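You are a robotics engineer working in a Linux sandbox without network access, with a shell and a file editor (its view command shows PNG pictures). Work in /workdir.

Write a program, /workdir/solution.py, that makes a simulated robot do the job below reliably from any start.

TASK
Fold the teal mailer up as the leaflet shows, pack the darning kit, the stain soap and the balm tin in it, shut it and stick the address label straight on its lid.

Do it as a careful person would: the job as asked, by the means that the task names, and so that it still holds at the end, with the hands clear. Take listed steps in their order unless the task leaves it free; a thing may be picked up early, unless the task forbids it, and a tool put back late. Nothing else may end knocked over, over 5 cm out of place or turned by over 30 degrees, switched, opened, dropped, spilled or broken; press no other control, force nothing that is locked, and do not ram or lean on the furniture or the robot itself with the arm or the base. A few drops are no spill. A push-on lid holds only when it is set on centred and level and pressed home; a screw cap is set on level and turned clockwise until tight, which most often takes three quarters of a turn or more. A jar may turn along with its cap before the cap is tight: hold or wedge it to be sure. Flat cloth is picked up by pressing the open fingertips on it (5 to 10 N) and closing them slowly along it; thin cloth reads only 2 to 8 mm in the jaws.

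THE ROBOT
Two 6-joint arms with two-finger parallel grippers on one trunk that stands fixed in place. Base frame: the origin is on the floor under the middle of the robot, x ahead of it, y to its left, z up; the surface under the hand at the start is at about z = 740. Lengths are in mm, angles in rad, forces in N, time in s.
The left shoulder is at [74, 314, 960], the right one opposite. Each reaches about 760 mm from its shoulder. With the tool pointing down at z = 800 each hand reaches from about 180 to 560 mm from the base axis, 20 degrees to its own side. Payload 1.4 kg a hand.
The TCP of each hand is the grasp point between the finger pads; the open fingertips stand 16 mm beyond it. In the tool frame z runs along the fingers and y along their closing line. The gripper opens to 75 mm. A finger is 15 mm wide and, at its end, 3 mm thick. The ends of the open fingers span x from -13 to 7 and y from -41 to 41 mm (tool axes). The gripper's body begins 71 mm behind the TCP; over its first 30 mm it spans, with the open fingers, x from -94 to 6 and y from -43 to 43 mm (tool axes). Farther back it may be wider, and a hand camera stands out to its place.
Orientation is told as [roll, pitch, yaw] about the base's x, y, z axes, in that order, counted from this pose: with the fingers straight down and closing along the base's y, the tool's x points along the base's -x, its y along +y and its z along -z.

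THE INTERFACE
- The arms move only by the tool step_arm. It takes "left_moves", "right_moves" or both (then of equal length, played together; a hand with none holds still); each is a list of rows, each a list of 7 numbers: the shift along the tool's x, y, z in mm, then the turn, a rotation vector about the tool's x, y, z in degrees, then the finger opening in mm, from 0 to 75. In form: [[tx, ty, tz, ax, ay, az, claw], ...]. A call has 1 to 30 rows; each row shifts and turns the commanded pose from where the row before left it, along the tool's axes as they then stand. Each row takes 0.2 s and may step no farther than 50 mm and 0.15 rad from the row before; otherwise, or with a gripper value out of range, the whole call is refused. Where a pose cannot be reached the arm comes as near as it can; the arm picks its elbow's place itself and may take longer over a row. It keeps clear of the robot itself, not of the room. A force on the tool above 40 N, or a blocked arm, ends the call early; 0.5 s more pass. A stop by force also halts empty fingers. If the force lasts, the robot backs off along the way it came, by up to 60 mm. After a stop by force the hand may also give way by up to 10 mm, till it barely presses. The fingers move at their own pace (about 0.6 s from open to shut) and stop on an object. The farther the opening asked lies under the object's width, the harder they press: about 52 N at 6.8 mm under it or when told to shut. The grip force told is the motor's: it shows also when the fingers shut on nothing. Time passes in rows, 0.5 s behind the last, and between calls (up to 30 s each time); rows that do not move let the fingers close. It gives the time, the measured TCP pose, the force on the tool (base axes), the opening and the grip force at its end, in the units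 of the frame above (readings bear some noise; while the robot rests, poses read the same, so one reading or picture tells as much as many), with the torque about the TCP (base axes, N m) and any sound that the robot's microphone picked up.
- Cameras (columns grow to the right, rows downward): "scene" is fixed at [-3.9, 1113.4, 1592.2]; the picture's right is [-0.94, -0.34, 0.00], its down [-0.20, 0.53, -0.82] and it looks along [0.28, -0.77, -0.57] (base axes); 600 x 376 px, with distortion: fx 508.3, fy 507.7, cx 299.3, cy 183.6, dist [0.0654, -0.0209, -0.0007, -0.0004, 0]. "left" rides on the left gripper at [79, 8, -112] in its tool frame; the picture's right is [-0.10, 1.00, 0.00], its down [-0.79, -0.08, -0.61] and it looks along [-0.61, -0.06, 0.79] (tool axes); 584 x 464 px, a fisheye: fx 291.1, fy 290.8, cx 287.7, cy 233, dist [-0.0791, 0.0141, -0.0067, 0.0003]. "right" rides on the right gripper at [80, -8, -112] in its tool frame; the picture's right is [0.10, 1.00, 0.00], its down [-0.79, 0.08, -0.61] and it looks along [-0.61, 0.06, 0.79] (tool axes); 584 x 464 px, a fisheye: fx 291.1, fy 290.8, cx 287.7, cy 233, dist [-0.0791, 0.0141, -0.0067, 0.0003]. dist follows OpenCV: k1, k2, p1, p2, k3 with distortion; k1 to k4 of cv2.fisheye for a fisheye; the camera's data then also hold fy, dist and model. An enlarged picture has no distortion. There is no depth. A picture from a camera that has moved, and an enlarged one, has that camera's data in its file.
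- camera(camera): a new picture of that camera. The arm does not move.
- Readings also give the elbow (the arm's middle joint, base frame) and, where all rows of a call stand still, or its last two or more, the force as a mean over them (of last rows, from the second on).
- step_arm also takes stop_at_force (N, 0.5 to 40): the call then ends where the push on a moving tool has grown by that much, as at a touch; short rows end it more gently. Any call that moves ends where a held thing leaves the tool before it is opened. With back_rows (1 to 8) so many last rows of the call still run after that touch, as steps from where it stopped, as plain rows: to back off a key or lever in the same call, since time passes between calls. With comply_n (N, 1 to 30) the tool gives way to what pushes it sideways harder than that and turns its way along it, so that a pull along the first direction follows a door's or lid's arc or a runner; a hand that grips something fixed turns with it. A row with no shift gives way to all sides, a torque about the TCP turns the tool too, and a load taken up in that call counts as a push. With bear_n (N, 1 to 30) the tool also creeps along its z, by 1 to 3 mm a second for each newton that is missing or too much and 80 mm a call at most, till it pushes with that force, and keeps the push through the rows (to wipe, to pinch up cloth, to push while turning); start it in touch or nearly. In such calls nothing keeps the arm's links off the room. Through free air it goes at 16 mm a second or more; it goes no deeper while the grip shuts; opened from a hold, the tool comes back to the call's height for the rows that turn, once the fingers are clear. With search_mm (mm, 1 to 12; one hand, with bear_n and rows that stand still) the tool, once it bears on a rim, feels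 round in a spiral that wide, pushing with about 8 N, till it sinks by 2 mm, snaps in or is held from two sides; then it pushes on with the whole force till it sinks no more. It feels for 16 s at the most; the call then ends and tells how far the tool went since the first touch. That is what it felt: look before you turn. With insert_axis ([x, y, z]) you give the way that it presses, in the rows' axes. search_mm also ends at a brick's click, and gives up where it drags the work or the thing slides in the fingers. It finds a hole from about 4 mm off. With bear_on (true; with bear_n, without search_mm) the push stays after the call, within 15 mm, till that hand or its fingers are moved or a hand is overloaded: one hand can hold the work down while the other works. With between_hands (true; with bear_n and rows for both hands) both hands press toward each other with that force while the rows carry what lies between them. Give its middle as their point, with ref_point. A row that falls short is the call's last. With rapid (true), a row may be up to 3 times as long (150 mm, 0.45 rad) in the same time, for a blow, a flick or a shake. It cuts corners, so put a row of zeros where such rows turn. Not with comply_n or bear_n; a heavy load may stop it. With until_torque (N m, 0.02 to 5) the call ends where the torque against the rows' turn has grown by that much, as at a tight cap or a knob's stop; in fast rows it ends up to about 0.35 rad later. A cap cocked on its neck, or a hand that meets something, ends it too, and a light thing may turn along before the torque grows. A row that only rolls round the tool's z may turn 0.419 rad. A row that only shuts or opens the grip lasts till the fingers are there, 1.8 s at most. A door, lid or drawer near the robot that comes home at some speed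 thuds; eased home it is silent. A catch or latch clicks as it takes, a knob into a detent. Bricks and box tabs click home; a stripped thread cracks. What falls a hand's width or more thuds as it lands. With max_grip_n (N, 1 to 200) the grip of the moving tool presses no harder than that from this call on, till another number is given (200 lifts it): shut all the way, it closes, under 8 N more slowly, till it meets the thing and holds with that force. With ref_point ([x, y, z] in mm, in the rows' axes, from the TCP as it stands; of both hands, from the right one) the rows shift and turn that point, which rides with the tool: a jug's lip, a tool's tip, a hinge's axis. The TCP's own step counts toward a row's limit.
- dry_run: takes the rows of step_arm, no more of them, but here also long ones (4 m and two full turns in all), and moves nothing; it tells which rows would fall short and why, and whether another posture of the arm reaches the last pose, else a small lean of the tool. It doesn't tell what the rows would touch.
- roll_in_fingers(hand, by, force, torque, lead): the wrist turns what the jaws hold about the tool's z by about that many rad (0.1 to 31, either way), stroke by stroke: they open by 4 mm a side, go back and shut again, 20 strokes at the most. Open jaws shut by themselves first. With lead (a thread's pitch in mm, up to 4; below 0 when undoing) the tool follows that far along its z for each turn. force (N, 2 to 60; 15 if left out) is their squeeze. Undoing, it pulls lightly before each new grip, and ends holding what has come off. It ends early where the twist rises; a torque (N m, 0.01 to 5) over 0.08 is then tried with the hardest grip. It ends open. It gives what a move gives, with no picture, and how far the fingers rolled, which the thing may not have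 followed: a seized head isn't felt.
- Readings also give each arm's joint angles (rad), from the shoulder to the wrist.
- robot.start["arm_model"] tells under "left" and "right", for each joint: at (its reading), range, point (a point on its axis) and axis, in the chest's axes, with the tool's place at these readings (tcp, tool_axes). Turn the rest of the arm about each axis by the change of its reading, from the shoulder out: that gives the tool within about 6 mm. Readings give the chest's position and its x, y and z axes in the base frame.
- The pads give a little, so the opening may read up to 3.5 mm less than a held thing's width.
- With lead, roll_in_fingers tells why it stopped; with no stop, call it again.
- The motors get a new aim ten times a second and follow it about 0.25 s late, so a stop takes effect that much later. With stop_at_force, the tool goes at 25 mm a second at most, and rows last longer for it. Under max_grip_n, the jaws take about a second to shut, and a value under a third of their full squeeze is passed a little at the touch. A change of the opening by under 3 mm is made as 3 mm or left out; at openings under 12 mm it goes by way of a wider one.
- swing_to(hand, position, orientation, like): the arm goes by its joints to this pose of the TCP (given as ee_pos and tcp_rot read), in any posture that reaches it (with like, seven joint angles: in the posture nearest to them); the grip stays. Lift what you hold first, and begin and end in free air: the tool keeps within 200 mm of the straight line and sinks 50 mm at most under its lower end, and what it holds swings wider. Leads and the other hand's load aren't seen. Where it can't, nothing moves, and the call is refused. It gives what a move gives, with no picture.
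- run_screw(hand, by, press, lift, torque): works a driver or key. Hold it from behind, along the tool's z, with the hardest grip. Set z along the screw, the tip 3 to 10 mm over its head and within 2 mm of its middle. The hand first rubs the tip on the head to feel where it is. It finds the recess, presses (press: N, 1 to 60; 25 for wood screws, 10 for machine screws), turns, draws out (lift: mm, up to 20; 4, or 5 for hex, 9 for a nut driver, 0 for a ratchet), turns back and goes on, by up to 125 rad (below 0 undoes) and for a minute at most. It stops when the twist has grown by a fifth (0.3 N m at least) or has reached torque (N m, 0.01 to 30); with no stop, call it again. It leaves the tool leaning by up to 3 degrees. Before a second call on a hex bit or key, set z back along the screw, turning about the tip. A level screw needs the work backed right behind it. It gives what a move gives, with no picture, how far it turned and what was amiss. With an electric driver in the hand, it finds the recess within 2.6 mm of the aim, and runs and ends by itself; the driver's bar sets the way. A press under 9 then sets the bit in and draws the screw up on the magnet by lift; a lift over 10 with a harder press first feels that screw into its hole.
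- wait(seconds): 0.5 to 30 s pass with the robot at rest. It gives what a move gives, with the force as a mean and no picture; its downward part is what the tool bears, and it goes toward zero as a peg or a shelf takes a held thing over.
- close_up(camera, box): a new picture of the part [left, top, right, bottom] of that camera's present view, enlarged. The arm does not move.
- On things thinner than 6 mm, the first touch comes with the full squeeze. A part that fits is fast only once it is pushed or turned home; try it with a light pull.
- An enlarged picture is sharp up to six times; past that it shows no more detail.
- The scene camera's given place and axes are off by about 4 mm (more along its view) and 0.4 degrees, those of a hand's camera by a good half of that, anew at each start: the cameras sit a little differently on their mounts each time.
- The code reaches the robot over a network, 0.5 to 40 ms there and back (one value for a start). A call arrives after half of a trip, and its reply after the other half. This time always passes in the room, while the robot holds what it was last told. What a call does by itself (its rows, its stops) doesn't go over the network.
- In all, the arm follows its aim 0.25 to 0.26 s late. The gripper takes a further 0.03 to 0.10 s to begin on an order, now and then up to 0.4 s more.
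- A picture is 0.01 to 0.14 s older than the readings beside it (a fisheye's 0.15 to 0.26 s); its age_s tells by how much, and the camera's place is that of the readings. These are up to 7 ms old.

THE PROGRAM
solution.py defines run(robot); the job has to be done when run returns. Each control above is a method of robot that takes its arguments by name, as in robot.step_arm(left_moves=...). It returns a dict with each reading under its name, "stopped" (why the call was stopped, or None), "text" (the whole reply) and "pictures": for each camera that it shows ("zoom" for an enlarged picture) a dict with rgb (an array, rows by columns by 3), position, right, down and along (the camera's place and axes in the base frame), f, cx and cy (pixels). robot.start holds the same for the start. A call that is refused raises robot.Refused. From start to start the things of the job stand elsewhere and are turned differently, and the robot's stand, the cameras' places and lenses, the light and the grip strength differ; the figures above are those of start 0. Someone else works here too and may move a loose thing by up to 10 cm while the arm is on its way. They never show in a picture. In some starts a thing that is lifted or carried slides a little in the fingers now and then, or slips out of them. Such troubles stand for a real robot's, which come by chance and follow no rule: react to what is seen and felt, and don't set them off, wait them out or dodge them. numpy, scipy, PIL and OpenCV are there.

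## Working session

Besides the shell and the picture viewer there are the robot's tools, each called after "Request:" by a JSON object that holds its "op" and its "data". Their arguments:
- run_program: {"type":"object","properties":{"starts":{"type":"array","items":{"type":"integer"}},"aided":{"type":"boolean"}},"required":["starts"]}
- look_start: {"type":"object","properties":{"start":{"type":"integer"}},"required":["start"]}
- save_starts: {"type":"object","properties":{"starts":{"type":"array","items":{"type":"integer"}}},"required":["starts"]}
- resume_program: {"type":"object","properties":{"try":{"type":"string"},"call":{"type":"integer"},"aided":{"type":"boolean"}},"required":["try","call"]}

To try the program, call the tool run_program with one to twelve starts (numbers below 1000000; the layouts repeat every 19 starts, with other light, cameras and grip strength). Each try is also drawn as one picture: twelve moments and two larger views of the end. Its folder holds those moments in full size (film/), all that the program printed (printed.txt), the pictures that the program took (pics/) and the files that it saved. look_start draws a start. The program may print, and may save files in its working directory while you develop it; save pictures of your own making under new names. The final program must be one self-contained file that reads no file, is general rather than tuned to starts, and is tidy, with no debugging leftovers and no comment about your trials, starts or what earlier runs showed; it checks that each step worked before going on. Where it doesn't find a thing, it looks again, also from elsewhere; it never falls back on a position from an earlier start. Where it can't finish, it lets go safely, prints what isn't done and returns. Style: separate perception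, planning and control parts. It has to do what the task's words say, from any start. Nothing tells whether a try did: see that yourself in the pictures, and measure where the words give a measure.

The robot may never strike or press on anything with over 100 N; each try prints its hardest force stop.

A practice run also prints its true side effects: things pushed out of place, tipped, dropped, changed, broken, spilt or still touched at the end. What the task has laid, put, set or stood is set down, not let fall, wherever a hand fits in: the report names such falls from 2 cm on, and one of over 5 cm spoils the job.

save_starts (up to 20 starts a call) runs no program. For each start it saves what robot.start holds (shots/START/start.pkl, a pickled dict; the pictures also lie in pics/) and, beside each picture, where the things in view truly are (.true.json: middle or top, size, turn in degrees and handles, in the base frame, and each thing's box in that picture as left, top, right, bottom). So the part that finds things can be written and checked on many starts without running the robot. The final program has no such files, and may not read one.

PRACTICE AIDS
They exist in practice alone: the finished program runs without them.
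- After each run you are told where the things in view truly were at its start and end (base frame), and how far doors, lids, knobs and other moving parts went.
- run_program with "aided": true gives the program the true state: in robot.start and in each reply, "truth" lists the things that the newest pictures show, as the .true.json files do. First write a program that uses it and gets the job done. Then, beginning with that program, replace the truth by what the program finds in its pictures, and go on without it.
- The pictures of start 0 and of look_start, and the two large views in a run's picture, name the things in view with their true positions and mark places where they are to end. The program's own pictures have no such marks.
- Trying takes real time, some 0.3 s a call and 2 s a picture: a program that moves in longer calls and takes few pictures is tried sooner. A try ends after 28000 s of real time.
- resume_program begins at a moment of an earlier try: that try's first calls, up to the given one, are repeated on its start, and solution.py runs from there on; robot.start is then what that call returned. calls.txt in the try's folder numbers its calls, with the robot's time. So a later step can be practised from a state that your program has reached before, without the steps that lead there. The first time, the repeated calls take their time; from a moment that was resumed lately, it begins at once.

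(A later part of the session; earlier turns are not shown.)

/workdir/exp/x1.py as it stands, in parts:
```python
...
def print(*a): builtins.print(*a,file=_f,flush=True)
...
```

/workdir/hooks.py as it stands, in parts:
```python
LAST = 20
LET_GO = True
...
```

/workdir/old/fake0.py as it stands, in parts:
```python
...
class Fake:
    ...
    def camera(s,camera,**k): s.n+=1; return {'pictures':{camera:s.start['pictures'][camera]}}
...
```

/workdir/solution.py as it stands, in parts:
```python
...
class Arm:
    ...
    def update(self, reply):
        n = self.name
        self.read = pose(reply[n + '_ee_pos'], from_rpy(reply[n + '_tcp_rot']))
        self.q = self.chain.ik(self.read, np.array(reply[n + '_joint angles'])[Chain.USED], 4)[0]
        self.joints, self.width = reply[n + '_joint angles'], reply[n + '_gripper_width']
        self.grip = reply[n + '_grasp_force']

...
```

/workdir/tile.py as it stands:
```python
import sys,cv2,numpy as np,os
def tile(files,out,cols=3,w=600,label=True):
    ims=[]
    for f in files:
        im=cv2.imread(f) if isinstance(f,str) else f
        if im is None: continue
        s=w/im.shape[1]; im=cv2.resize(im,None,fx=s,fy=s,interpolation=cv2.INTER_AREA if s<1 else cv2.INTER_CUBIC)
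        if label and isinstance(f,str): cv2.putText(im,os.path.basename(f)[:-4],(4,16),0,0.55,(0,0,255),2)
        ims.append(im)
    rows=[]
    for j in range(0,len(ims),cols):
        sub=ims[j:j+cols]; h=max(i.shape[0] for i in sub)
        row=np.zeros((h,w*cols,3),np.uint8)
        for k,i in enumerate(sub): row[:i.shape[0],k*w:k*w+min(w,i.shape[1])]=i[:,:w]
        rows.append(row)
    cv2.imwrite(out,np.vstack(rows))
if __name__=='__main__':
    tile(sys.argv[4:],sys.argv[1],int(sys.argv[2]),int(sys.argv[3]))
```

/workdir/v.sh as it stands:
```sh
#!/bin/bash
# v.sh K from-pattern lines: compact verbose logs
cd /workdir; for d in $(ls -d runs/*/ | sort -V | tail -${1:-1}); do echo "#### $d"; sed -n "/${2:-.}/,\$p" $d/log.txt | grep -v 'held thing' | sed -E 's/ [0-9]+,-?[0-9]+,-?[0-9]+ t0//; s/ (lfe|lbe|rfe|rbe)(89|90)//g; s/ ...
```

Request:
{"op": "run_program", "data": {"starts": [106,107,108,109,110,111,112]}}

```text
start 106: the program ran to its end; ended at 929 s after 426 calls; force stops 0; side effects: none; picture: runs/131_start106/film.png
truly, at the start (base frame, mm): teal mailer middle [428.0, -69.0, 741.0], turned -76.0 degrees; darning kit middle [644.0, 237.0, 748.0], turned -69.0 degrees; teal mailer inside top [432.0, -68.0, 743.0], turned -76.0 degrees; stain soap middle [404.0, 330.0, 748.0], turned 71.0 degrees; balm tin middle [552.0, 347.0, 748.0], turned -132.0 degrees; address label middle [348.0, -375.0, 815.0], turned -108.0 degrees; teal mailer front wall middle [333.0, -93.0, 741.0], turned to 0.0 degrees (shut 90.0, open 0.0); teal mailer left front ear middle [303.0, 32.0, 741.0], turned to -0.0 degrees (shut 90.0, open 0.0); teal mailer left inner wall middle [376.0, 137.0, 741.0], turned to 0.0 degrees (shut 90.0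, open 0.0); teal mailer right front ear middle [366.0, -217.0, 741.0], turned to -0.0 degrees (shut 90.0, open 0.0); teal mailer left wall top middle [385.0, 101.0, 741.0], turned to 0.0 degrees (shut 90.0, open 0.0); teal mailer left outer wall middle [394.0, 65.0, 741.0], turned to 0.0 degrees (shut 90.0, open 0.0); teal mailer right outer wall middle [462.0, -202.0, 741.0], turned to 0.0 degrees (shut 90.0, open 0.0); teal mailer back wall middle [523.0, -45.0, 741.0], turned to -0.0 degrees (shut 90.0, open 0.0); teal mailer right wall top middle [471.0, -238.0, 741.0], turned to 0.0 degrees (shut 90.0, open 0.0); teal mailer left back ear middle [490.0, 80.0, 741.0], turned to 0.0 degrees (shut 90.0, open 0.0)
truly, at the end (base frame, mm): teal mailer middle [402.0, 24.0, 741.0], turned -94.0 degrees; darning kit middle [411.0, 71.0, 751.0], turned -6.0 degrees; teal mailer inside top [406.0, 24.0, 743.0], turned -94.0 degrees; balm tin middle [408.0, 22.0, 751.0], turned 135.0 degrees; address label middle [401.0, 25.0, 809.0], turned -93.0 degrees; label feeder middle [384.0, -387.0, 777.0], turned -108.0 degrees; teal mailer left wall top middle [409.0, 124.0, 809.0], turned to 91.9 degrees (shut 90.0, open 0.0); teal mailer left front ear middle [374.0, 127.0, 775.0], turned to 89.6 degrees (shut 90.0, open 0.0); teal mailer left outer wall middle [409.0, 128.0, 776.0], turned to 89.6 degrees (shut 90.0, open 0.0); teal mailer left inner wall middle [409.0, 121.0, 776.0], turned to 87.5 degrees (shut 90.0, open 0.0); teal mailer left back ear middle [444.0, 122.0, 774.0], turned to 89.6 degrees (shut 90.0, open 0.0); teal mailer right wall top middle [396.0, -76.0, 809.0], turned to 91.5 degrees (shut 90.0, open 0.0); teal mailer right front ear middle [360.0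, -73.0, 775.0], turned to 89.6 degrees (shut 90.0, open 0.0); teal mailer right outer wall middle [396.0, -79.0, 776.0], turned to 89.6 degrees (shut 90.0, open 0.0); teal mailer right inner wall middle [396.0, -72.0, 776.0], turned to 87.8 degrees (shut 90.0, open 0.0); teal mailer right lid wing middle [397.0, -62.0, 782.0], turned to 103.2 degrees (shut 90.0, open 0.0)
truly, parts that move: teal mailer front wall turns from 90 (shut) to 0 (open) degrees: 0 at the start, 0 to 91.2 on the way, 89.4 at the end; teal mailer left front ear turns from 90 (shut) to 0 (open) degrees: -0 at the start, -0 to 151.9 on the way, 89.6 at the end; teal mailer left inner wall turns from 90 (shut) to 0 (open) degrees: 0 at the start, 0 to 111.7 on the way, 87.5 at the end; teal mailer right front ear turns from 90 (shut) to 0 (open) degrees: -0 at the start, -0 to 152 on the way, 89.6 at the end; teal mailer left wall top turns from 90 (shut) to 0 (open) degrees: 0 at the start, 0 to 98.3 on the way, 91.9 at the end; teal mailer left outer wall turns from 90 (shut) to 0 (open) degrees: 0 at the start, -5.3 to 90.4 on the way, 89.6 at the end; teal mailer right outer wall turns from 90 (shut) to 0 (open) degrees: 0 at the start, -1.9 to 90.4 on the way, 89.6 at the end; teal mailer back wall turns from 90 (shut) to 0 (open) degrees: -0 at the start, -0 to 161.6 on the way, 91 at the end
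The mailer is folded, packed, shut and labelled.

start 107: the program ran to its end; ended at 963 s after 438 calls; force stops 0; side effects: none; picture: runs/131_start107/film.png
truly, at the start (base frame, mm): teal mailer middle [419.0, -77.0, 741.0], turned -69.0 degrees; darning kit middle [585.0, 331.0, 748.0], turned 175.0 degrees; teal mailer inside top [423.0, -76.0, 743.0], turned -69.0 degrees; stain soap middle [426.0, 310.0, 748.0], turned -90.0 degrees; balm tin middle [607.0, 203.0, 748.0], turned 22.0 degrees; address label middle [493.0, -417.0, 815.0], turned -93.0 degrees; teal mailer front wall middle [328.0, -112.0, 741.0], turned to 0.0 degrees (shut 90.0, open 0.0); teal mailer right front ear middle [374.0, -232.0, 741.0], turned to -0.0 degrees (shut 90.0, open 0.0); teal mailer left front ear middle [283.0, 9.0, 741.0], turned to -0.0 degrees (shut 90.0, open 0.0); teal mailer right outer wall middle [468.0, -206.0, 741.0], turned to 0.0 degrees (shut 90.0, open 0.0); teal mailer left outer wall middle [370.0, 51.0, 741.0], turned to 0.0 degrees (shut 90.0, open 0.0); teal mailer right wall top middle [481.0, -241.0, 741.0], turned to 0.0 degrees (shut 90.0, open 0.0); teal mailer back wall middle [511.0, -42.0, 741.0], turned to -0.0 degrees (shut 90.0, open 0.0); teal mailer left wall top middle [357.0, 86.0, 741.0], turned to 0.0 degrees (shut 90.0, open 0.0); teal mailer right inner wall middle [494.0, -275.0, 741.0], turned to 0.0 degrees (shut 90.0, open 0.0); teal mailer right back ear middle [555.0, -163.0, 741.0], turned to 0.0 degrees (shut 90.0, open 0.0)
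truly, at the end (base frame, mm): teal mailer middle [403.0, 15.0, 741.0], turned -94.0 degrees; darning kit middle [405.0, 63.0, 751.0], turned 173.0 degrees; teal mailer inside top [407.0, 15.0, 743.0], turned -94.0 degrees; balm tin middle [407.0, 13.0, 751.0], turned -7.0 degrees; address label middle [404.0, 14.0, 809.0], turned -94.0 degrees; label feeder middle [530.0, -419.0, 777.0], turned -93.0 degrees; teal mailer left wall top middle [409.0, 115.0, 809.0], turned to 92.5 degrees (shut 90.0, open 0.0); teal mailer left front ear middle [374.0, 117.0, 775.0], turned to 89.6 degrees (shut 90.0, open 0.0); teal mailer left outer wall middle [409.0, 118.0, 776.0], turned to 89.6 degrees (shut 90.0, open 0.0); teal mailer left inner wall middle [409.0, 111.0, 776.0], turned to 86.9 degrees (shut 90.0, open 0.0); teal mailer left lid wing middle [409.0, 101.0, 782.0], turned to 102.5 degrees (shut 90.0, open 0.0); teal mailer left back ear middle [444.0, 113.0, 774.0], turned to 89.6 degrees (shut 90.0, open 0.0); teal mailer right wall top middle [397.0, -85.0, 809.0], turned to 92.2 degrees (shut 90.0, open 0.0); teal mailer right front ear middle [362.0, -83.0, 775.0], turned to 89.6 degrees (shut 90.0, open 0.0); teal mailer right outer wall middle [397.0, -88.0, 776.0], turned to 89.6 degrees (shut 90.0, open 0.0); teal mailer right inner wall middle [397.0, -81.0, 776.0], turned to 87.2 degrees (shut 90.0, open 0.0)
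truly, parts that move: teal mailer front wall turns from 90 (shut) to 0 (open) degrees: 0 at the start, 0 to 89.5 on the way, 89.4 at the end; teal mailer right front ear turns from 90 (shut) to 0 (open) degrees: -0 at the start, -0 to 147.5 on the way, 89.6 at the end; teal mailer left front ear turns from 90 (shut) to 0 (open) degrees: -0 at the start, -0 to 156.9 on the way, 89.6 at the end; teal mailer right outer wall turns from 90 (shut) to 0 (open) degrees: 0 at the start, -3.3 to 90.3 on the way, 89.6 at the end; teal mailer left outer wall turns from 90 (shut) to 0 (open) degrees: 0 at the start, -3.8 to 90.4 on the way, 89.6 at the end; teal mailer right wall top turns from 90 (shut) to 0 (open) degrees: 0 at the start, 0 to 98.1 on the way, 92.2 at the end; teal mailer back wall turns from 90 (shut) to 0 (open) degrees: -0 at the start, -0 to 161.9 on the way, 91 at the end; teal mailer left wall top turns from 90 (shut) to 0 (open) degrees: 0 at the start, 0 to 96.8 on the way, 92.5 at the end
The mailer is folded, packed, shut and labelled.

start 108: the program ran to its end; ended at 939 s after 437 calls; force stops 0; side effects: none; picture: runs/131_start108/film.png
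truly, at the start (base frame, mm): teal mailer middle [304.0, -39.0, 741.0], turned -105.0 degrees; darning kit middle [235.0, 346.0, 748.0], turned -147.0 degrees; teal mailer inside top [308.0, -40.0, 743.0], turned -105.0 degrees; stain soap middle [244.0, 216.0, 748.0], turned 119.0 degrees; balm tin middle [462.0, 290.0, 748.0], turned 47.0 degrees; address label middle [476.0, -380.0, 815.0], turned -122.0 degrees; teal mailer front wall middle [210.0, -13.0, 741.0], turned to 0.0 degrees (shut 90.0, open 0.0); teal mailer right outer wall middle [268.0, -171.0, 741.0], turned to 0.0 degrees (shut 90.0, open 0.0); teal mailer right front ear middle [177.0, -138.0, 741.0], turned to -0.0 degrees (shut 90.0, open 0.0); teal mailer back wall middle [399.0, -65.0, 741.0], turned to -0.0 degrees (shut 90.0, open 0.0); teal mailer right wall top middle [258.0, -208.0, 741.0], turned to 0.0 degrees (shut 90.0, open 0.0); teal mailer right back ear middle [364.0, -188.0, 741.0], turned to 0.0 degrees (shut 90.0, open 0.0); teal mailer left outer wall middle [340.0, 94.0, 741.0], turned to 0.0 degrees (shut 90.0, open 0.0); teal mailer left front ear middle [245.0, 111.0, 741.0], turned to -0.0 degrees (shut 90.0, open 0.0); teal mailer right inner wall middle [249.0, -243.0, 741.0], turned to 0.0 degrees (shut 90.0, open 0.0); teal mailer left wall top middle [350.0, 130.0, 741.0], turned to 0.0 degrees (shut 90.0, open 0.0)
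truly, at the end (base frame, mm): teal mailer middle [399.0, 32.0, 741.0], turned -93.0 degrees; teal mailer inside top [403.0, 32.0, 743.0], turned -93.0 degrees; stain soap middle [393.0, -17.0, 751.0], turned 179.0 degrees; balm tin middle [403.0, 29.0, 751.0], turned -30.0 degrees; address label middle [402.0, 31.0, 809.0], turned -92.0 degrees; label feeder middle [509.0, -400.0, 777.0], turned -122.0 degrees; teal mailer left wall top middle [403.0, 133.0, 809.0], turned to 92.0 degrees (shut 90.0, open 0.0); teal mailer left front ear middle [368.0, 134.0, 775.0], turned to 89.6 degrees (shut 90.0, open 0.0); teal mailer left outer wall middle [403.0, 136.0, 776.0], turned to 89.6 degrees (shut 90.0, open 0.0); teal mailer left inner wall middle [403.0, 129.0, 776.0], turned to 87.4 degrees (shut 90.0, open 0.0); teal mailer left back ear middle [438.0, 131.0, 774.0], turned to 89.6 degrees (shut 90.0, open 0.0); teal mailer right wall top middle [394.0, -68.0, 809.0], turned to 91.7 degrees (shut 90.0, open 0.0); teal mailer right front ear middle [359.0, -66.0, 775.0], turned to 89.6 degrees (shut 90.0, open 0.0); teal mailer right outer wall middle [394.0, -71.0, 776.0], turned to 89.6 degrees (shut 90.0, open 0.0); teal mailer right inner wall middle [394.0, -64.0, 776.0], turned to 87.7 degrees (shut 90.0, open 0.0); teal mailer front wall middle [334.0, 35.0, 775.0], turned to 89.4 degrees (shut 90.0, open 0.0)
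truly, parts that move: teal mailer front wall turns from 90 (shut) to 0 (open) degrees: 0 at the start, 0 to 90.1 on the way, 89.4 at the end; teal mailer right outer wall turns from 90 (shut) to 0 (open) degrees: 0 at the start, -2.2 to 90.4 on the way, 89.6 at the end; teal mailer right front ear turns from 90 (shut) to 0 (open) degrees: -0 at the start, -0 to 149.2 on the way, 89.6 at the end; teal mailer back wall turns from 90 (shut) to 0 (open) degrees: -0 at the start, -0 to 162 on the way, 91 at the end; teal mailer right wall top turns from 90 (shut) to 0 (open) degrees: 0 at the start, 0 to 98 on the way, 91.7 at the end; teal mailer right back ear turns from 90 (shut) to 0 (open) degrees: 0 at the start, -77.6 to 172 on the way, 89.6 at the end; teal mailer left outer wall turns from 90 (shut) to 0 (open) degrees: 0 at the start, -0.1 to 90.4 on the way, 89.6 at the end; teal mailer left front ear turns from 90 (shut) to 0 (open) degrees: -0 at the start, -0 to 152.5 on the way, 89.6 at the end
The mailer is folded, packed, shut and labelled.

start 109: the program ran to its end; ended at 657 s after 292 calls; force stops 0; side effects: none; picture: runs/131_start109/film.png
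truly, at the start (base frame, mm): teal mailer middle [366.0, -116.0, 741.0], turned -62.0 degrees; darning kit middle [303.0, 264.0, 748.0], turned -96.0 degrees; teal mailer inside top [370.0, -115.0, 743.0], turned -62.0 degrees; stain soap middle [410.0, 381.0, 748.0], turned -126.0 degrees; balm tin middle [480.0, 233.0, 748.0], turned 23.0 degrees; address label middle [358.0, -486.0, 815.0], turned -115.0 degrees; teal mailer front wall middle [280.0, -162.0, 741.0], turned to 0.0 degrees (shut 90.0, open 0.0); teal mailer left front ear middle [221.0, -47.0, 741.0], turned to -0.0 degrees (shut 90.0, open 0.0); teal mailer right front ear middle [340.0, -275.0, 741.0], turned to -0.0 degrees (shut 90.0, open 0.0); teal mailer left outer wall middle [303.0, 5.0, 741.0], turned to 0.0 degrees (shut 90.0, open 0.0); teal mailer right outer wall middle [430.0, -238.0, 741.0], turned to 0.0 degrees (shut 90.0, open 0.0); teal mailer back wall middle [453.0, -71.0, 741.0], turned to -0.0 degrees (shut 90.0, open 0.0); teal mailer left wall top middle [285.0, 39.0, 741.0], turned to 0.0 degrees (shut 90.0, open 0.0); teal mailer right wall top middle [448.0, -271.0, 741.0], turned to 0.0 degrees (shut 90.0, open 0.0); teal mailer left back ear middle [393.0, 42.0, 741.0], turned to 0.0 degrees (shut 90.0, open 0.0); teal mailer right back ear middle [512.0, -186.0, 741.0], turned to 0.0 degrees (shut 90.0, open 0.0)
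truly, at the end (base frame, mm): teal mailer middle [397.0, 75.0, 741.0], turned -83.0 degrees; darning kit middle [398.0, 520.0, 748.0], turned -147.0 degrees; teal mailer inside top [401.0, 76.0, 743.0], turned -83.0 degrees; stain soap middle [410.0, 381.0, 748.0], turned -126.0 degrees; balm tin middle [516.0, 366.0, 748.0], turned 31.0 degrees; address label middle [358.0, -486.0, 815.0], turned -115.0 degrees; label feeder middle [392.0, -502.0, 777.0], turned -115.0 degrees; teal mailer left lid wing middle [449.0, 199.0, 873.0], turned to -7.4 degrees (shut 90.0, open 0.0); teal mailer left wall top middle [385.0, 175.0, 809.0], turned to 93.7 degrees (shut 90.0, open 0.0); teal mailer left front ear middle [350.0, 171.0, 774.0], turned to 89.6 degrees (shut 90.0, open 0.0); teal mailer left outer wall middle [385.0, 178.0, 776.0], turned to 89.6 degrees (shut 90.0, open 0.0); teal mailer left inner wall middle [386.0, 171.0, 776.0], turned to 85.7 degrees (shut 90.0, open 0.0); teal mailer tuck flap middle [458.0, 82.0, 965.0], turned to -0.1 degrees (shut 90.0, open 0.0); teal mailer lid middle [459.0, 83.0, 872.0], turned to 0.4 degrees (shut 90.0, open 0.0); teal mailer front wall middle [333.0, 68.0, 775.0], turned to 90.4 degrees (shut 90.0, open 0.0); teal mailer right inner wall middle [415.0, -79.0, 793.0], turned to 60.5 degrees (shut 90.0, open 0.0)
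truly, parts that move: teal mailer front wall turns from 90 (shut) to 0 (open) degrees: 0 at the start, 0 to 91.1 on the way, 90.4 at the end; teal mailer left front ear turns from 90 (shut) to 0 (open) degrees: -0 at the start, -0 to 151.1 on the way, 89.6 at the end; teal mailer right front ear turns from 90 (shut) to 0 (open) degrees: -0 at the start, -0 to 152.6 on the way, 83.4 at the end; teal mailer left outer wall turns from 90 (shut) to 0 (open) degrees: 0 at the start, -5.4 to 90.3 on the way, 89.6 at the end; teal mailer right outer wall turns from 90 (shut) to 0 (open) degrees: 0 at the start, -1.2 to 90.3 on the way, 14.2 at the end; teal mailer back wall turns from 90 (shut) to 0 (open) degrees: -0 at the start, -0 to 161.8 on the way, 90.3 at the end; teal mailer left wall top turns from 90 (shut) to 0 (open) degrees: 0 at the start, 0 to 97.9 on the way, 93.7 at the end; teal mailer right wall top turns from 90 (shut) to 0 (open) degrees: 0 at the start, 0 to 97.9 on the way, 46.7 at the end
Stopped: the tabs of the right wall do not click in. Not done: folding the right wall, packing the three items, shutting the lid, sticking the label on.

start 110: the program ran to its end; ended at 931 s after 443 calls; force stops 0; side effects: none; picture: runs/131_start110/film.png
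truly, at the start (base frame, mm): teal mailer middle [394.0, -38.0, 741.0], turned -81.0 degrees; darning kit middle [384.0, 327.0, 748.0], turned 134.0 degrees; teal mailer inside top [398.0, -37.0, 743.0], turned -81.0 degrees; stain soap middle [509.0, 183.0, 748.0], turned -41.0 degrees; balm tin middle [555.0, 292.0, 748.0], turned 54.0 degrees; address label middle [356.0, -415.0, 815.0], turned -113.0 degrees; teal mailer front wall middle [297.0, -54.0, 741.0], turned to 0.0 degrees (shut 90.0, open 0.0); teal mailer left inner wall middle [360.0, 171.0, 741.0], turned to 0.0 degrees (shut 90.0, open 0.0); teal mailer left wall top middle [366.0, 135.0, 741.0], turned to 0.0 degrees (shut 90.0, open 0.0); teal mailer right front ear middle [319.0, -181.0, 741.0], turned to -0.0 degrees (shut 90.0, open 0.0); teal mailer left outer wall middle [372.0, 98.0, 741.0], turned to 0.0 degrees (shut 90.0, open 0.0); teal mailer right outer wall middle [416.0, -174.0, 741.0], turned to 0.0 degrees (shut 90.0, open 0.0); teal mailer left front ear middle [278.0, 74.0, 741.0], turned to -0.0 degrees (shut 90.0, open 0.0); teal mailer right wall top middle [422.0, -211.0, 741.0], turned to 0.0 degrees (shut 90.0, open 0.0); teal mailer left back ear middle [469.0, 105.0, 741.0], turned to 0.0 degrees (shut 90.0, open 0.0); teal mailer back wall middle [491.0, -22.0, 741.0], turned to -0.0 degrees (shut 90.0, open 0.0)
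truly, at the end (base frame, mm): teal mailer middle [397.0, 29.0, 741.0], turned -95.0 degrees; teal mailer inside top [401.0, 28.0, 743.0], turned -95.0 degrees; stain soap middle [394.0, -21.0, 751.0], turned 0.0 degrees; balm tin middle [402.0, 28.0, 751.0], turned -13.0 degrees; address label middle [396.0, 28.0, 809.0], turned -94.0 degrees; label feeder middle [391.0, -430.0, 777.0], turned -113.0 degrees; teal mailer left wall top middle [406.0, 128.0, 809.0], turned to 92.0 degrees (shut 90.0, open 0.0); teal mailer left front ear middle [371.0, 132.0, 775.0], turned to 89.6 degrees (shut 90.0, open 0.0); teal mailer left outer wall middle [407.0, 132.0, 776.0], turned to 89.6 degrees (shut 90.0, open 0.0); teal mailer left inner wall middle [406.0, 124.0, 776.0], turned to 87.4 degrees (shut 90.0, open 0.0); teal mailer left back ear middle [441.0, 125.0, 774.0], turned to 89.6 degrees (shut 90.0, open 0.0); teal mailer right wall top middle [388.0, -71.0, 809.0], turned to 92.8 degrees (shut 90.0, open 0.0); teal mailer right front ear middle [352.0, -68.0, 775.0], turned to 89.6 degrees (shut 90.0, open 0.0); teal mailer right outer wall middle [387.0, -75.0, 776.0], turned to 89.6 degrees (shut 90.0, open 0.0); teal mailer right inner wall middle [388.0, -67.0, 776.0], turned to 86.6 degrees (shut 90.0, open 0.0); teal mailer right lid wing middle [390.0, -57.0, 782.0], turned to 103.2 degrees (shut 90.0, open 0.0)
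truly, parts that move: teal mailer front wall turns from 90 (shut) to 0 (open) degrees: 0 at the start, 0 to 89.6 on the way, 89.4 at the end; teal mailer left inner wall turns from 90 (shut) to 0 (open) degrees: 0 at the start, 0 to 108.1 on the way, 87.4 at the end; teal mailer left wall top turns from 90 (shut) to 0 (open) degrees: 0 at the start, 0 to 97.9 on the way, 92 at the end; teal mailer right front ear turns from 90 (shut) to 0 (open) degrees: -0 at the start, -0 to 153.1 on the way, 89.6 at the end; teal mailer left outer wall turns from 90 (shut) to 0 (open) degrees: 0 at the start, -4.7 to 90.4 on the way, 89.6 at the end; teal mailer right outer wall turns from 90 (shut) to 0 (open) degrees: 0 at the start, -1 to 90.4 on the way, 89.6 at the end; teal mailer left front ear turns from 90 (shut) to 0 (open) degrees: -0 at the start, -0 to 158.6 on the way, 89.6 at the end; teal mailer right wall top turns from 90 (shut) to 0 (open) degrees: 0 at the start, 0 to 97.9 on the way, 92.8 at the end
The mailer is folded, packed, shut and labelled.

start 111: the program ran to its end; ended at 979 s after 435 calls; force stops 0; side effects: none; picture: runs/131_start111/film.png
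truly, at the start (base frame, mm): teal mailer middle [356.0, 133.0, 741.0], turned -109.0 degrees; darning kit middle [411.0, 521.0, 748.0], turned 152.0 degrees; teal mailer inside top [359.0, 131.0, 743.0], turned -109.0 degrees; stain soap middle [674.0, 274.0, 748.0], turned 107.0 degrees; balm tin middle [299.0, 516.0, 748.0], turned 19.0 degrees; address label middle [558.0, -208.0, 815.0], turned -82.0 degrees; teal mailer right front ear middle [221.0, 43.0, 741.0], turned to -0.0 degrees (shut 90.0, open 0.0); teal mailer right outer wall middle [310.0, 3.0, 741.0], turned to 0.0 degrees (shut 90.0, open 0.0); teal mailer right wall top middle [297.0, -32.0, 741.0], turned to 0.0 degrees (shut 90.0, open 0.0); teal mailer right inner wall middle [285.0, -67.0, 741.0], turned to 0.0 degrees (shut 90.0, open 0.0); teal mailer front wall middle [263.0, 165.0, 741.0], turned to 0.0 degrees (shut 90.0, open 0.0); teal mailer right back ear middle [404.0, -21.0, 741.0], turned to 0.0 degrees (shut 90.0, open 0.0); teal mailer left front ear middle [307.0, 286.0, 741.0], turned to -0.0 degrees (shut 90.0, open 0.0); teal mailer back wall middle [448.0, 100.0, 741.0], turned to -0.0 degrees (shut 90.0, open 0.0); teal mailer left wall top middle [414.0, 297.0, 741.0], turned to 0.0 degrees (shut 90.0, open 0.0); teal mailer left outer wall middle [401.0, 262.0, 741.0], turned to 0.0 degrees (shut 90.0, open 0.0)
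truly, at the end (base frame, mm): teal mailer middle [393.0, 18.0, 741.0], turned -93.0 degrees; stain soap middle [389.0, -35.0, 751.0], turned 179.0 degrees; address label middle [389.0, 19.0, 809.0], turned -92.0 degrees; teal mailer left wall top middle [398.0, 118.0, 809.0], turned to 91.8 degrees (shut 90.0, open 0.0); teal mailer left front ear middle [362.0, 119.0, 775.0], turned to 89.6 degrees (shut 90.0, open 0.0); teal mailer left outer wall middle [398.0, 121.0, 776.0], turned to 89.6 degrees (shut 90.0, open 0.0); teal mailer left inner wall middle [397.0, 114.0, 776.0], turned to 87.6 degrees (shut 90.0, open 0.0); teal mailer left lid wing middle [398.0, 104.0, 782.0], turned to 102.4 degrees (shut 90.0, open 0.0); teal mailer left back ear middle [432.0, 116.0, 774.0], turned to 89.6 degrees (shut 90.0, open 0.0); teal mailer right wall top middle [389.0, -82.0, 809.0], turned to 91.8 degrees (shut 90.0, open 0.0); teal mailer right front ear middle [353.0, -81.0, 775.0], turned to 89.6 degrees (shut 90.0, open 0.0); teal mailer right outer wall middle [389.0, -86.0, 776.0], turned to 89.6 degrees (shut 90.0, open 0.0); teal mailer right inner wall middle [389.0, -78.0, 776.0], turned to 87.6 degrees (shut 90.0, open 0.0); teal mailer right lid wing middle [390.0, -68.0, 782.0], turned to 103.2 degrees (shut 90.0, open 0.0); teal mailer front wall middle [329.0, 21.0, 775.0], turned to 89.4 degrees (shut 90.0, open 0.0); teal mailer tuck flap middle [332.0, 21.0, 774.0], turned to 88.3 degrees (shut 90.0, open 0.0)
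truly, parts that move: teal mailer right front ear turns from 90 (shut) to 0 (open) degrees: -0 at the start, -0 to 151.4 on the way, 89.6 at the end; teal mailer right outer wall turns from 90 (shut) to 0 (open) degrees: 0 at the start, -0.2 to 90.4 on the way, 89.6 at the end; teal mailer right wall top turns from 90 (shut) to 0 (open) degrees: 0 at the start, 0 to 98.1 on the way, 91.8 at the end; teal mailer right inner wall turns from 90 (shut) to 0 (open) degrees: 0 at the start, 0 to 109.3 on the way, 87.6 at the end; teal mailer front wall turns from 90 (shut) to 0 (open) degrees: 0 at the start, 0 to 90.5 on the way, 89.4 at the end; teal mailer right back ear turns from 90 (shut) to 0 (open) degrees: 0 at the start, -77 to 161 on the way, 89.6 at the end; teal mailer left front ear turns from 90 (shut) to 0 (open) degrees: -0 at the start, -0 to 151 on the way, 89.6 at the end; teal mailer back wall turns from 90 (shut) to 0 (open) degrees: -0 at the start, -0 to 161.8 on the way, 90.8 at the end
The mailer is folded, packed, shut and labelled.

start 112: the program ran to its end; ended at 955 s after 445 calls; force stops 0; side effects: none; picture: runs/131_start112/film.png
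truly, at the start (base frame, mm): teal mailer middle [261.0, 33.0, 741.0], turned -65.0 degrees; darning kit middle [353.0, 478.0, 748.0], turned -140.0 degrees; teal mailer inside top [265.0, 34.0, 743.0], turned -65.0 degrees; stain soap middle [351.0, 321.0, 748.0], turned 84.0 degrees; balm tin middle [426.0, 351.0, 748.0], turned -6.0 degrees; address label middle [428.0, -316.0, 815.0], turned -58.0 degrees; teal mailer front wall middle [173.0, -9.0, 741.0], turned to 0.0 degrees (shut 90.0, open 0.0); teal mailer back wall middle [350.0, 75.0, 741.0], turned to -0.0 degrees (shut 90.0, open 0.0); teal mailer right outer wall middle [321.0, -91.0, 741.0], turned to 0.0 degrees (shut 90.0, open 0.0); teal mailer right front ear middle [230.0, -125.0, 741.0], turned to -0.0 degrees (shut 90.0, open 0.0); teal mailer right back ear middle [404.0, -42.0, 741.0], turned to 0.0 degrees (shut 90.0, open 0.0); teal mailer right wall top middle [337.0, -125.0, 741.0], turned to 0.0 degrees (shut 90.0, open 0.0); teal mailer left outer wall middle [202.0, 157.0, 741.0], turned to 0.0 degrees (shut 90.0, open 0.0); teal mailer left back ear middle [293.0, 190.0, 741.0], turned to 0.0 degrees (shut 90.0, open 0.0); teal mailer right inner wall middle [353.0, -158.0, 741.0], turned to 0.0 degrees (shut 90.0, open 0.0); teal mailer lid middle [437.0, 116.0, 741.0], turned to -0.0 degrees (shut 90.0, open 0.0)
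truly, at the end (base frame, mm): teal mailer middle [395.0, 48.0, 741.0], turned -95.0 degrees; stain soap middle [393.0, -3.0, 751.0], turned -3.0 degrees; balm tin middle [401.0, 45.0, 751.0], turned -80.0 degrees; address label middle [388.0, 45.0, 809.0], turned -94.0 degrees; label feeder middle [460.0, -295.0, 777.0], turned -58.0 degrees; teal mailer left wall top middle [404.0, 148.0, 809.0], turned to 92.3 degrees (shut 90.0, open 0.0); teal mailer left front ear middle [369.0, 151.0, 775.0], turned to 89.6 degrees (shut 90.0, open 0.0); teal mailer left outer wall middle [405.0, 152.0, 776.0], turned to 89.6 degrees (shut 90.0, open 0.0); teal mailer left inner wall middle [404.0, 144.0, 776.0], turned to 87.1 degrees (shut 90.0, open 0.0); teal mailer left lid wing middle [404.0, 135.0, 782.0], turned to 102.4 degrees (shut 90.0, open 0.0); teal mailer left back ear middle [439.0, 145.0, 774.0], turned to 89.6 degrees (shut 90.0, open 0.0); teal mailer front wall middle [331.0, 54.0, 775.0], turned to 89.3 degrees (shut 90.0, open 0.0); teal mailer tuck flap middle [334.0, 54.0, 774.0], turned to 88.5 degrees (shut 90.0, open 0.0); teal mailer lid middle [396.0, 48.0, 807.0], turned to 91.1 degrees (shut 90.0, open 0.0); teal mailer right wall top middle [386.0, -51.0, 809.0], turned to 90.9 degrees (shut 90.0, open 0.0); teal mailer right front ear middle [351.0, -48.0, 775.0], turned to 89.6 degrees (shut 90.0, open 0.0)
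truly, parts that move: teal mailer front wall turns from 90 (shut) to 0 (open) degrees: 0 at the start, 0 to 89.6 on the way, 89.3 at the end; teal mailer back wall turns from 90 (shut) to 0 (open) degrees: -0 at the start, -0 to 161.8 on the way, 91 at the end; teal mailer right outer wall turns from 90 (shut) to 0 (open) degrees: 0 at the start, -2.1 to 90.2 on the way, 89.6 at the end; teal mailer right front ear turns from 90 (shut) to 0 (open) degrees: -0 at the start, -1.3 to 139 on the way, 89.6 at the end; teal mailer right back ear turns from 90 (shut) to 0 (open) degrees: 0 at the start, -77 to 153.8 on the way, 89.6 at the end; teal mailer right wall top turns from 90 (shut) to 0 (open) degrees: 0 at the start, 0 to 98.2 on the way, 90.9 at the end; teal mailer left outer wall turns from 90 (shut) to 0 (open) degrees: 0 at the start, -0.3 to 90.4 on the way, 89.6 at the end; teal mailer left back ear turns from 90 (shut) to 0 (open) degrees: 0 at the start, -77 to 158.7 on the way, 89.6 at the end
The mailer is folded, packed, shut and labelled.
```

```bash
cd /workdir && ls runs/131_start109/pics/*.png | tail -8; tail -75 runs/131_start109/calls.txt | awk '{printf "%s:%s:%s ",$1,$2,substr($4,1,4)}'; python3 tile.py /tmp/a.png 3 480 $(ls runs/131_start109/pics/*.png | tail -3) runs/131_start109/film/{09,10,11}*
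```

```text
runs/131_start109/pics/230_left.png
runs/131_start109/pics/239_right.png
runs/131_start109/pics/241_right.png
runs/131_start109/pics/247_right.png
runs/131_start109/pics/254_right.png
runs/131_start109/pics/262_right.png
runs/131_start109/pics/272_right.png
runs/131_start109/pics/274_right.png
218:475.1:wait 219:478.2:step 220:480.3:step 221:480.3:came 222:482.2:step 223:483.3:step 224:485.9:step 225:487.6:step 226:490.0:step 227:494.1:step 228:496.7:step 229:498.1:step 230:498.2:came 231:501.3:step 232:501.3:came 233:504.0:step 234:509.6:step 235:511.3:step 236:515.8:wait 237:517.2:step 238:520.3:step 239:522.1:step 240:523.8:step 241:527.2:step 242:529.0:step 243:531.1:step 244:534.5:step 245:535.8:step 246:537.2:step 247:538.7:step 248:540.5:step 249:543.5:step 250:545.9:step 251:549.3:step 252:551.0:step 253:552.8:step 254:556.1:step 255:557.8:step 256:560.2:step 257:563.3:step 258:564.7:step 259:566.0:step 260:567.6:step 261:569.3:step 262:572.3:step 263:583.2:step 264:595.6:step 265:597.8:step 266:600.1:step 267:603.7:step 268:605.4:step 269:607.6:step 270:610.9:step 271:612.3:step 272:613.6:step 273:615.2:step 274:616.9:step 275:619.9:step 276:621.8:step 277:625.4:step 278:627.6:step 279:629.4:step 280:632.9:step 281:634.7:step 282:637.4:step 283:640.8:step 284:642.1:step 285:643.5:step 286:645.0:step 287:646.8:step 288:648.5:step 289:651.2:step 290:653.2:step 291:654.1:step 292:657.1:step 
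```

View /tmp/a.png

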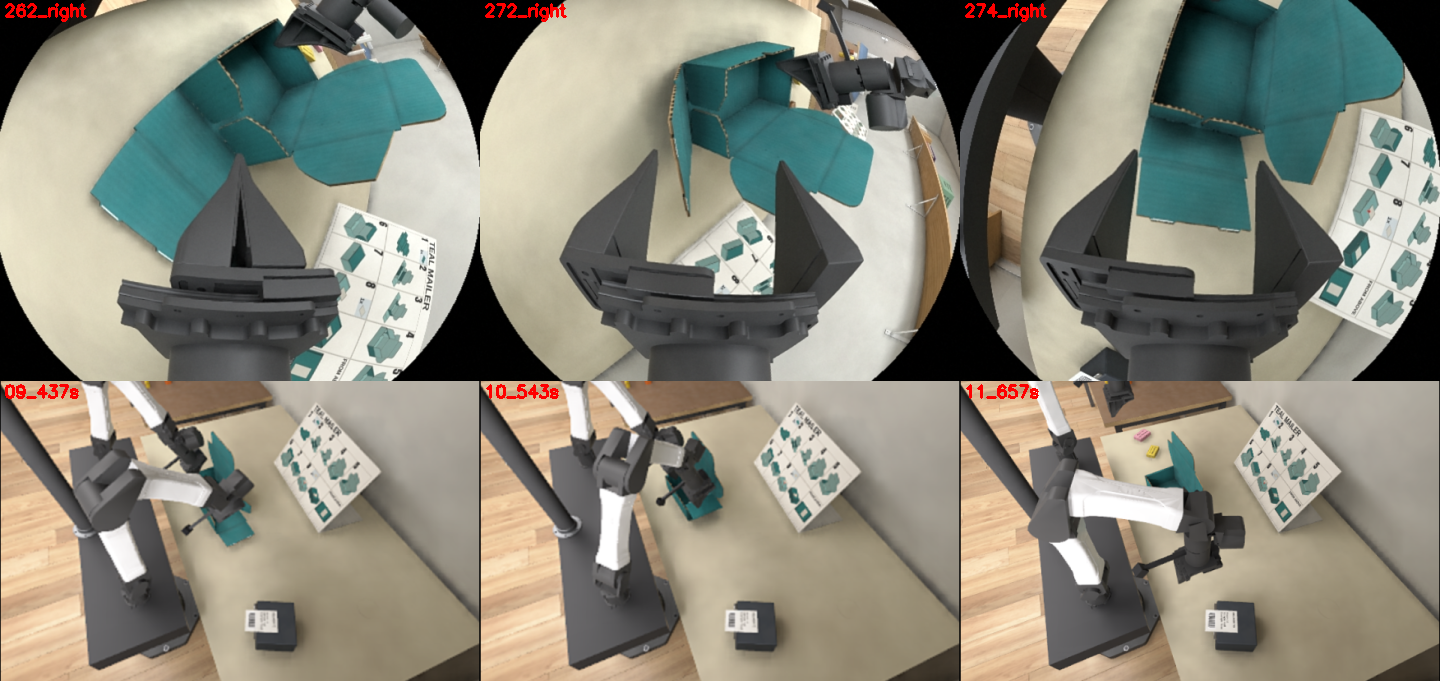

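```bash
cd /workdir && echo "roll_wall lock_wall" > verbose.txt && sed -i 's/^LAST = 20/LAST = 14/' hooks.py && python3 build.py dev && grep -n "def roll_ways" -B2 -A42 src/plans.py
```

```text
2878 lines
171-
172-
173:def roll_ways(outer=34.0):
174-    """The inner finger rolls the flap over the ears, till the jaws straddle the double wall."""
175-    def way(outer, inner, tilt, opening, force, reach, under=3, forward=22):
176-        point = flap_point(outer, inner, reach, under) + (-20, 0, 0)
177-        return Way(tip_at(point, slanted(forward, tilt), 0, -opening / 2), opening, flap_push(outer + inner, force))
178-    return [way(outer, 0, 42, 0, 0, 95, forward=15), way(outer + 2, 0, 42, 0, 0, 42, forward=15),
179-            way(55, 0, 36, 20, 2, 42, forward=20), way(75, 0, 25, 50, 2, 38), way(92, 0, 15, 75, 2, 32),
180-            way(92, 30, 8, 75, 4, 31), way(92, 65, 0, 75, 6, 33), way(92, 100, -7, 75, 6, 37, 1),
181-            way(91, 130, -7, 66, 4, 46, 0), way(90, 156, -3, 36, 2, 48, 0)]
182-
183-
184-def wall_way(z, opening=None, push=NO_PUSH, x=-20.0, y=99.5, forward=22.0):
185-    """The jaws over the double side wall."""
186-    return Way(tip_at((x, y, z), slanted(forward)), opening, push)
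187-
188-
189-def wall_top_way(z, force=0.0):
190-    """A fingertip across the inner edge of the double wall's top."""
191-    return Way(tip_at((-5, 95.5, z), slanted(22, 8, -55)), 0, (0, 0, -force))
192-
193-
194-def wall_hold_way(z=35.0, opening=None):
195-    return wall_way(z, opening, x=-22, forward=27)
196-
197-
198-def tuck_twist_way(lid, tuck, lean, opening=10.0, back=0.0):
199-    """The tuck flap between the fingers, whose tips lie at its crease."""
200-    point = on_panel('tuck', {'back': 90, 'lid': lid, 'tuck': tuck}, 257, 30)
201-    return Way(tip_at(point, rot(EY, -lean) @ rot(EX, -30) @ tool_axes(-EZ, EY), back=back), opening)
202-
203-
204-def tuck_twist_ways():
205-    way = tuck_twist_way
206-    return ([way(0, 0, 10, 40, 70), way(0, 0, 10, 40), way(0, 0, 8, 14)],
207-            [way(-3, 20, 28), way(-6, 50, 54), way(-10, 75, 75), way(-12, 95, 93)],
208-            [way(-5, 70, 68), way(0, 50, 52, 30), way(0, 50, 52, 30, 85)])
209-
210-
211-def wing_twist_way(angle, lead=0.0, opening=10.0, back=0.0):
212-    """The wing between the fingers, whose tips lie at its crease."""
213-    T, pitch = panel_pose('left wing', {'back': 90, 'left wing': angle}), np.interp(angle, (0, 70), (30, 17))
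214-    R = T[:3, :3] @ rot(EX, lead) @ tool_axes((-sind(pitch), -cosd(pitch), 0), -EX)
215-    return Way(tip_at(apply(T, (198.5, 102, CARD / 2)), R, back=back), opening)
```

Request:
{"op": "run_program", "data": {"starts": [109], "aided": true}}

```text
start 109: the program ran to its end; ended at 516 s after 237 calls; force stops 0; side effects: care parcel left side is still touched; care parcel left inner is still touched; picture: runs/132_start109/film.png
truly, at the start (base frame, mm): teal mailer middle [366.0, -116.0, 741.0], turned -62.0 degrees; darning kit middle [303.0, 264.0, 748.0], turned -96.0 degrees; teal mailer inside top [370.0, -115.0, 743.0], turned -62.0 degrees; stain soap middle [410.0, 381.0, 748.0], turned -126.0 degrees; balm tin middle [480.0, 233.0, 748.0], turned 23.0 degrees; address label middle [358.0, -486.0, 815.0], turned -115.0 degrees; teal mailer front wall middle [280.0, -162.0, 741.0], turned to 0.0 degrees (shut 90.0, open 0.0); teal mailer left front ear middle [221.0, -47.0, 741.0], turned to -0.0 degrees (shut 90.0, open 0.0); teal mailer right front ear middle [340.0, -275.0, 741.0], turned to -0.0 degrees (shut 90.0, open 0.0); teal mailer left outer wall middle [303.0, 5.0, 741.0], turned to 0.0 degrees (shut 90.0, open 0.0); teal mailer right outer wall middle [430.0, -238.0, 741.0], turned to 0.0 degrees (shut 90.0, open 0.0); teal mailer back wall middle [453.0, -71.0, 741.0], turned to -0.0 degrees (shut 90.0, open 0.0); teal mailer left wall top middle [285.0, 39.0, 741.0], turned to 0.0 degrees (shut 90.0, open 0.0); teal mailer right wall top middle [448.0, -271.0, 741.0], turned to 0.0 degrees (shut 90.0, open 0.0); teal mailer left back ear middle [393.0, 42.0, 741.0], turned to 0.0 degrees (shut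 90.0, open 0.0); teal mailer right back ear middle [512.0, -186.0, 741.0], turned to 0.0 degrees (shut 90.0, open 0.0)
truly, at the end (base frame, mm): teal mailer middle [405.0, 65.0, 742.0], turned -82.0 degrees; darning kit middle [398.0, 523.0, 748.0], turned -147.0 degrees; teal mailer inside top [409.0, 65.0, 743.0], turned -82.0 degrees; stain soap middle [410.0, 381.0, 748.0], turned -126.0 degrees; balm tin middle [519.0, 368.0, 748.0], turned 27.0 degrees; address label middle [358.0, -486.0, 815.0], turned -115.0 degrees; teal mailer left front ear middle [356.0, 159.0, 775.0], turned to 89.6 degrees (shut 90.0, open 0.0); teal mailer left wall top middle [391.0, 164.0, 809.0], turned to 94.2 degrees (shut 90.0, open 0.0); teal mailer left outer wall middle [391.0, 167.0, 776.0], turned to 89.7 degrees (shut 90.0, open 0.0); teal mailer left inner wall middle [391.0, 161.0, 775.0], turned to 86.2 degrees (shut 90.0, open 0.0); teal mailer right wall top middle [418.0, -35.0, 809.0], turned to 92.3 degrees (shut 90.0, open 0.0); teal mailer right inner wall middle [418.0, -31.0, 776.0], turned to 87.1 degrees (shut 90.0, open 0.0); teal mailer right outer wall middle [419.0, -38.0, 776.0], turned to 89.6 degrees (shut 90.0, open 0.0); teal mailer right lid wing middle [482.0, -43.0, 873.0], turned to -0.1 degrees (shut 90.0, open 0.0); teal mailer right front ear middle [383.0, -39.0, 775.0], turned to 89.6 degrees (shut 90.0, open 0.0); teal mailer right back ear middle [453.0, -30.0, 774.0], turned to 90.0 degrees (shut 90.0, open 0.0)
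truly, parts that move: teal mailer front wall turns from 90 (shut) to 0 (open) degrees: 0 at the start, 0 to 88.9 on the way, 88.6 at the end; teal mailer left front ear turns from 90 (shut) to 0 (open) degrees: -0 at the start, -0 to 150.8 on the way, 89.6 at the end; teal mailer right front ear turns from 90 (shut) to 0 (open) degrees: -0 at the start, -0 to 144.8 on the way, 89.6 at the end; teal mailer left outer wall turns from 90 (shut) to 0 (open) degrees: 0 at the start, -0.1 to 90.4 on the way, 89.7 at the end; teal mailer right outer wall turns from 90 (shut) to 0 (open) degrees: 0 at the start, -2.1 to 90.4 on the way, 89.6 at the end; teal mailer back wall turns from 90 (shut) to 0 (open) degrees: -0 at the start, -0 to 161.7 on the way, 91 at the end; teal mailer left wall top turns from 90 (shut) to 0 (open) degrees: 0 at the start, 0 to 98 on the way, 94.2 at the end; teal mailer right wall top turns from 90 (shut) to 0 (open) degrees: 0 at the start, 0 to 97.7 on the way, 92.3 at the end
```

```bash
cd /workdir && ./v.sh 1 'roll_wall(.right' 40; cat > probe.py <<'EOF'
import numpy as np
def run(robot):
    s = robot.start
    print({k: s[k] for k in s if k.endswith(('ee_pos', 'tcp_rot', 'width', 'grasp_force'))})
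    print([l for l in s['text'].split('\n') if 'heard' in l or 'reach' in l], s.get('stopped'))
    seen = {}
    for c in ('left', 'right', 'scene'):
        r = robot.camera(camera=c)
        seen.update({t['name']: t for t in r.get('truth', [])})
    for n, t in seen.items():
        if 'right' in n or n == 'teal mailer' or 'back wall' in n or 'front wall' in n: print(n[12:], t.get('now'), t['centre'], t.get('yaw'), t.get('tilt'))
EOF
cp probe.py solution.py
```

```text
#### runs/132_start109/
== 13 roll_wall('right',) call 218 t=474 TRUE 403,60,8 t1 F89 B91 lo90 lt94 li86
 @2319 c221 r tip[-19. -93. 34.] lag[ 0. -2. 3.] a1 w35.6 lo90 lt94 li87 rbe91 ro89 rt98 ri50
 @2320 c222 r tip[-22. -96. 34.] lag[ 0. -1. 2.] a1 w13.1 403,61,8 t1 lo90 lt94 li86 rbe91 ro90 rt72 ri100
 @2324 c223 r tip[-20. -94. 23.] lag[2. 1. 5.] a1 w20.2 lo90 lt94 li86 ro89 rt82 ri85
 @2325 c224 r tip[-20. -99. 23.] lag[ 2. -2. 6.] a1 w8.5 lo90 lt94 li86 ro90 rt70 ri110
 pinch right 8.5 True
== 14 lock_wall('right',) call 224 t=491 TRUE lo90 lt94 li86 ro90 rt70 ri110
 @2338 c226 r tip[-22. -97. 25.] lag[ 1. 2. -6.] a1 w20.7 lo90 lt94 li86 ro89 rt70 ri98
 @2340 c227 r tip[-22. -98. 27.] lag[ 1. 1. -4.] a0 w12.9 403,62,8 t1 lo90 lt94 li86 ro90 rt71 ri104
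 @2341 c228 r tip[-27. -99. 15.] lag[-4. -0. -5.] a1 w13.1 lo90 lt94 li86 ro90 rt70 ri106
 @2338 c229 r tip[ -29. -103. 25.] lag[-7. -4. -7.] a2 w20.2 lo90 lt94 li86 ro90 rt69 ri109
 @2340 c230 r tip[ -28. -100. 26.] lag[-5. -2. -5.] a1 w9.2 lo90 lt94 li86 ro90 rt70 ri110
 heard: click, click
 @2341 c231 r tip[ -31. -100. 17.] lag[-9. -1. -4.] a2 w9.4 lo90 lt94 li86 ro90 rt81 ri100
 @2342 c232 r tip[ -32. -101. 18.] lag[-0. -1. 1.] a0 w29.4 lo90 lt94 li86 ro90 rt80 ri99
 @2343 c233 r tip[ -8. -95. 82.] lag[-0. -0. 1.] a1 w0.0 lo90 lt94 li86 ro90 rt80 ri99
 @2345 c234 r tip[-15. -98. 69.] lag[-7. -3. -3.] a2 w0.0 lo90 lt94 li86 ro90 rt80 ri99
 @2345 c235 r tip[-16. -99. 68.] lag[-9. -5. -5.] a2 w0.0 lo90 lt94 li86 ro90 rt80 ri99
 @2345 c236 r tip[ -21. -101. 62.] lag[-14. -7. -10.] a3 w0.0 lo90 lt94 li86 ro90 rt93 ri87
 @2346 c237 r tip[ -9. -95. 96.] lag[-2. -0. -5.] a1 w0.0 lo90 lt94 li86 ro90 rt92 ri87
== END call 237 t=516 cpu 19 TRUE lo90 lt94 li86 ro90 rt92 ri87
```

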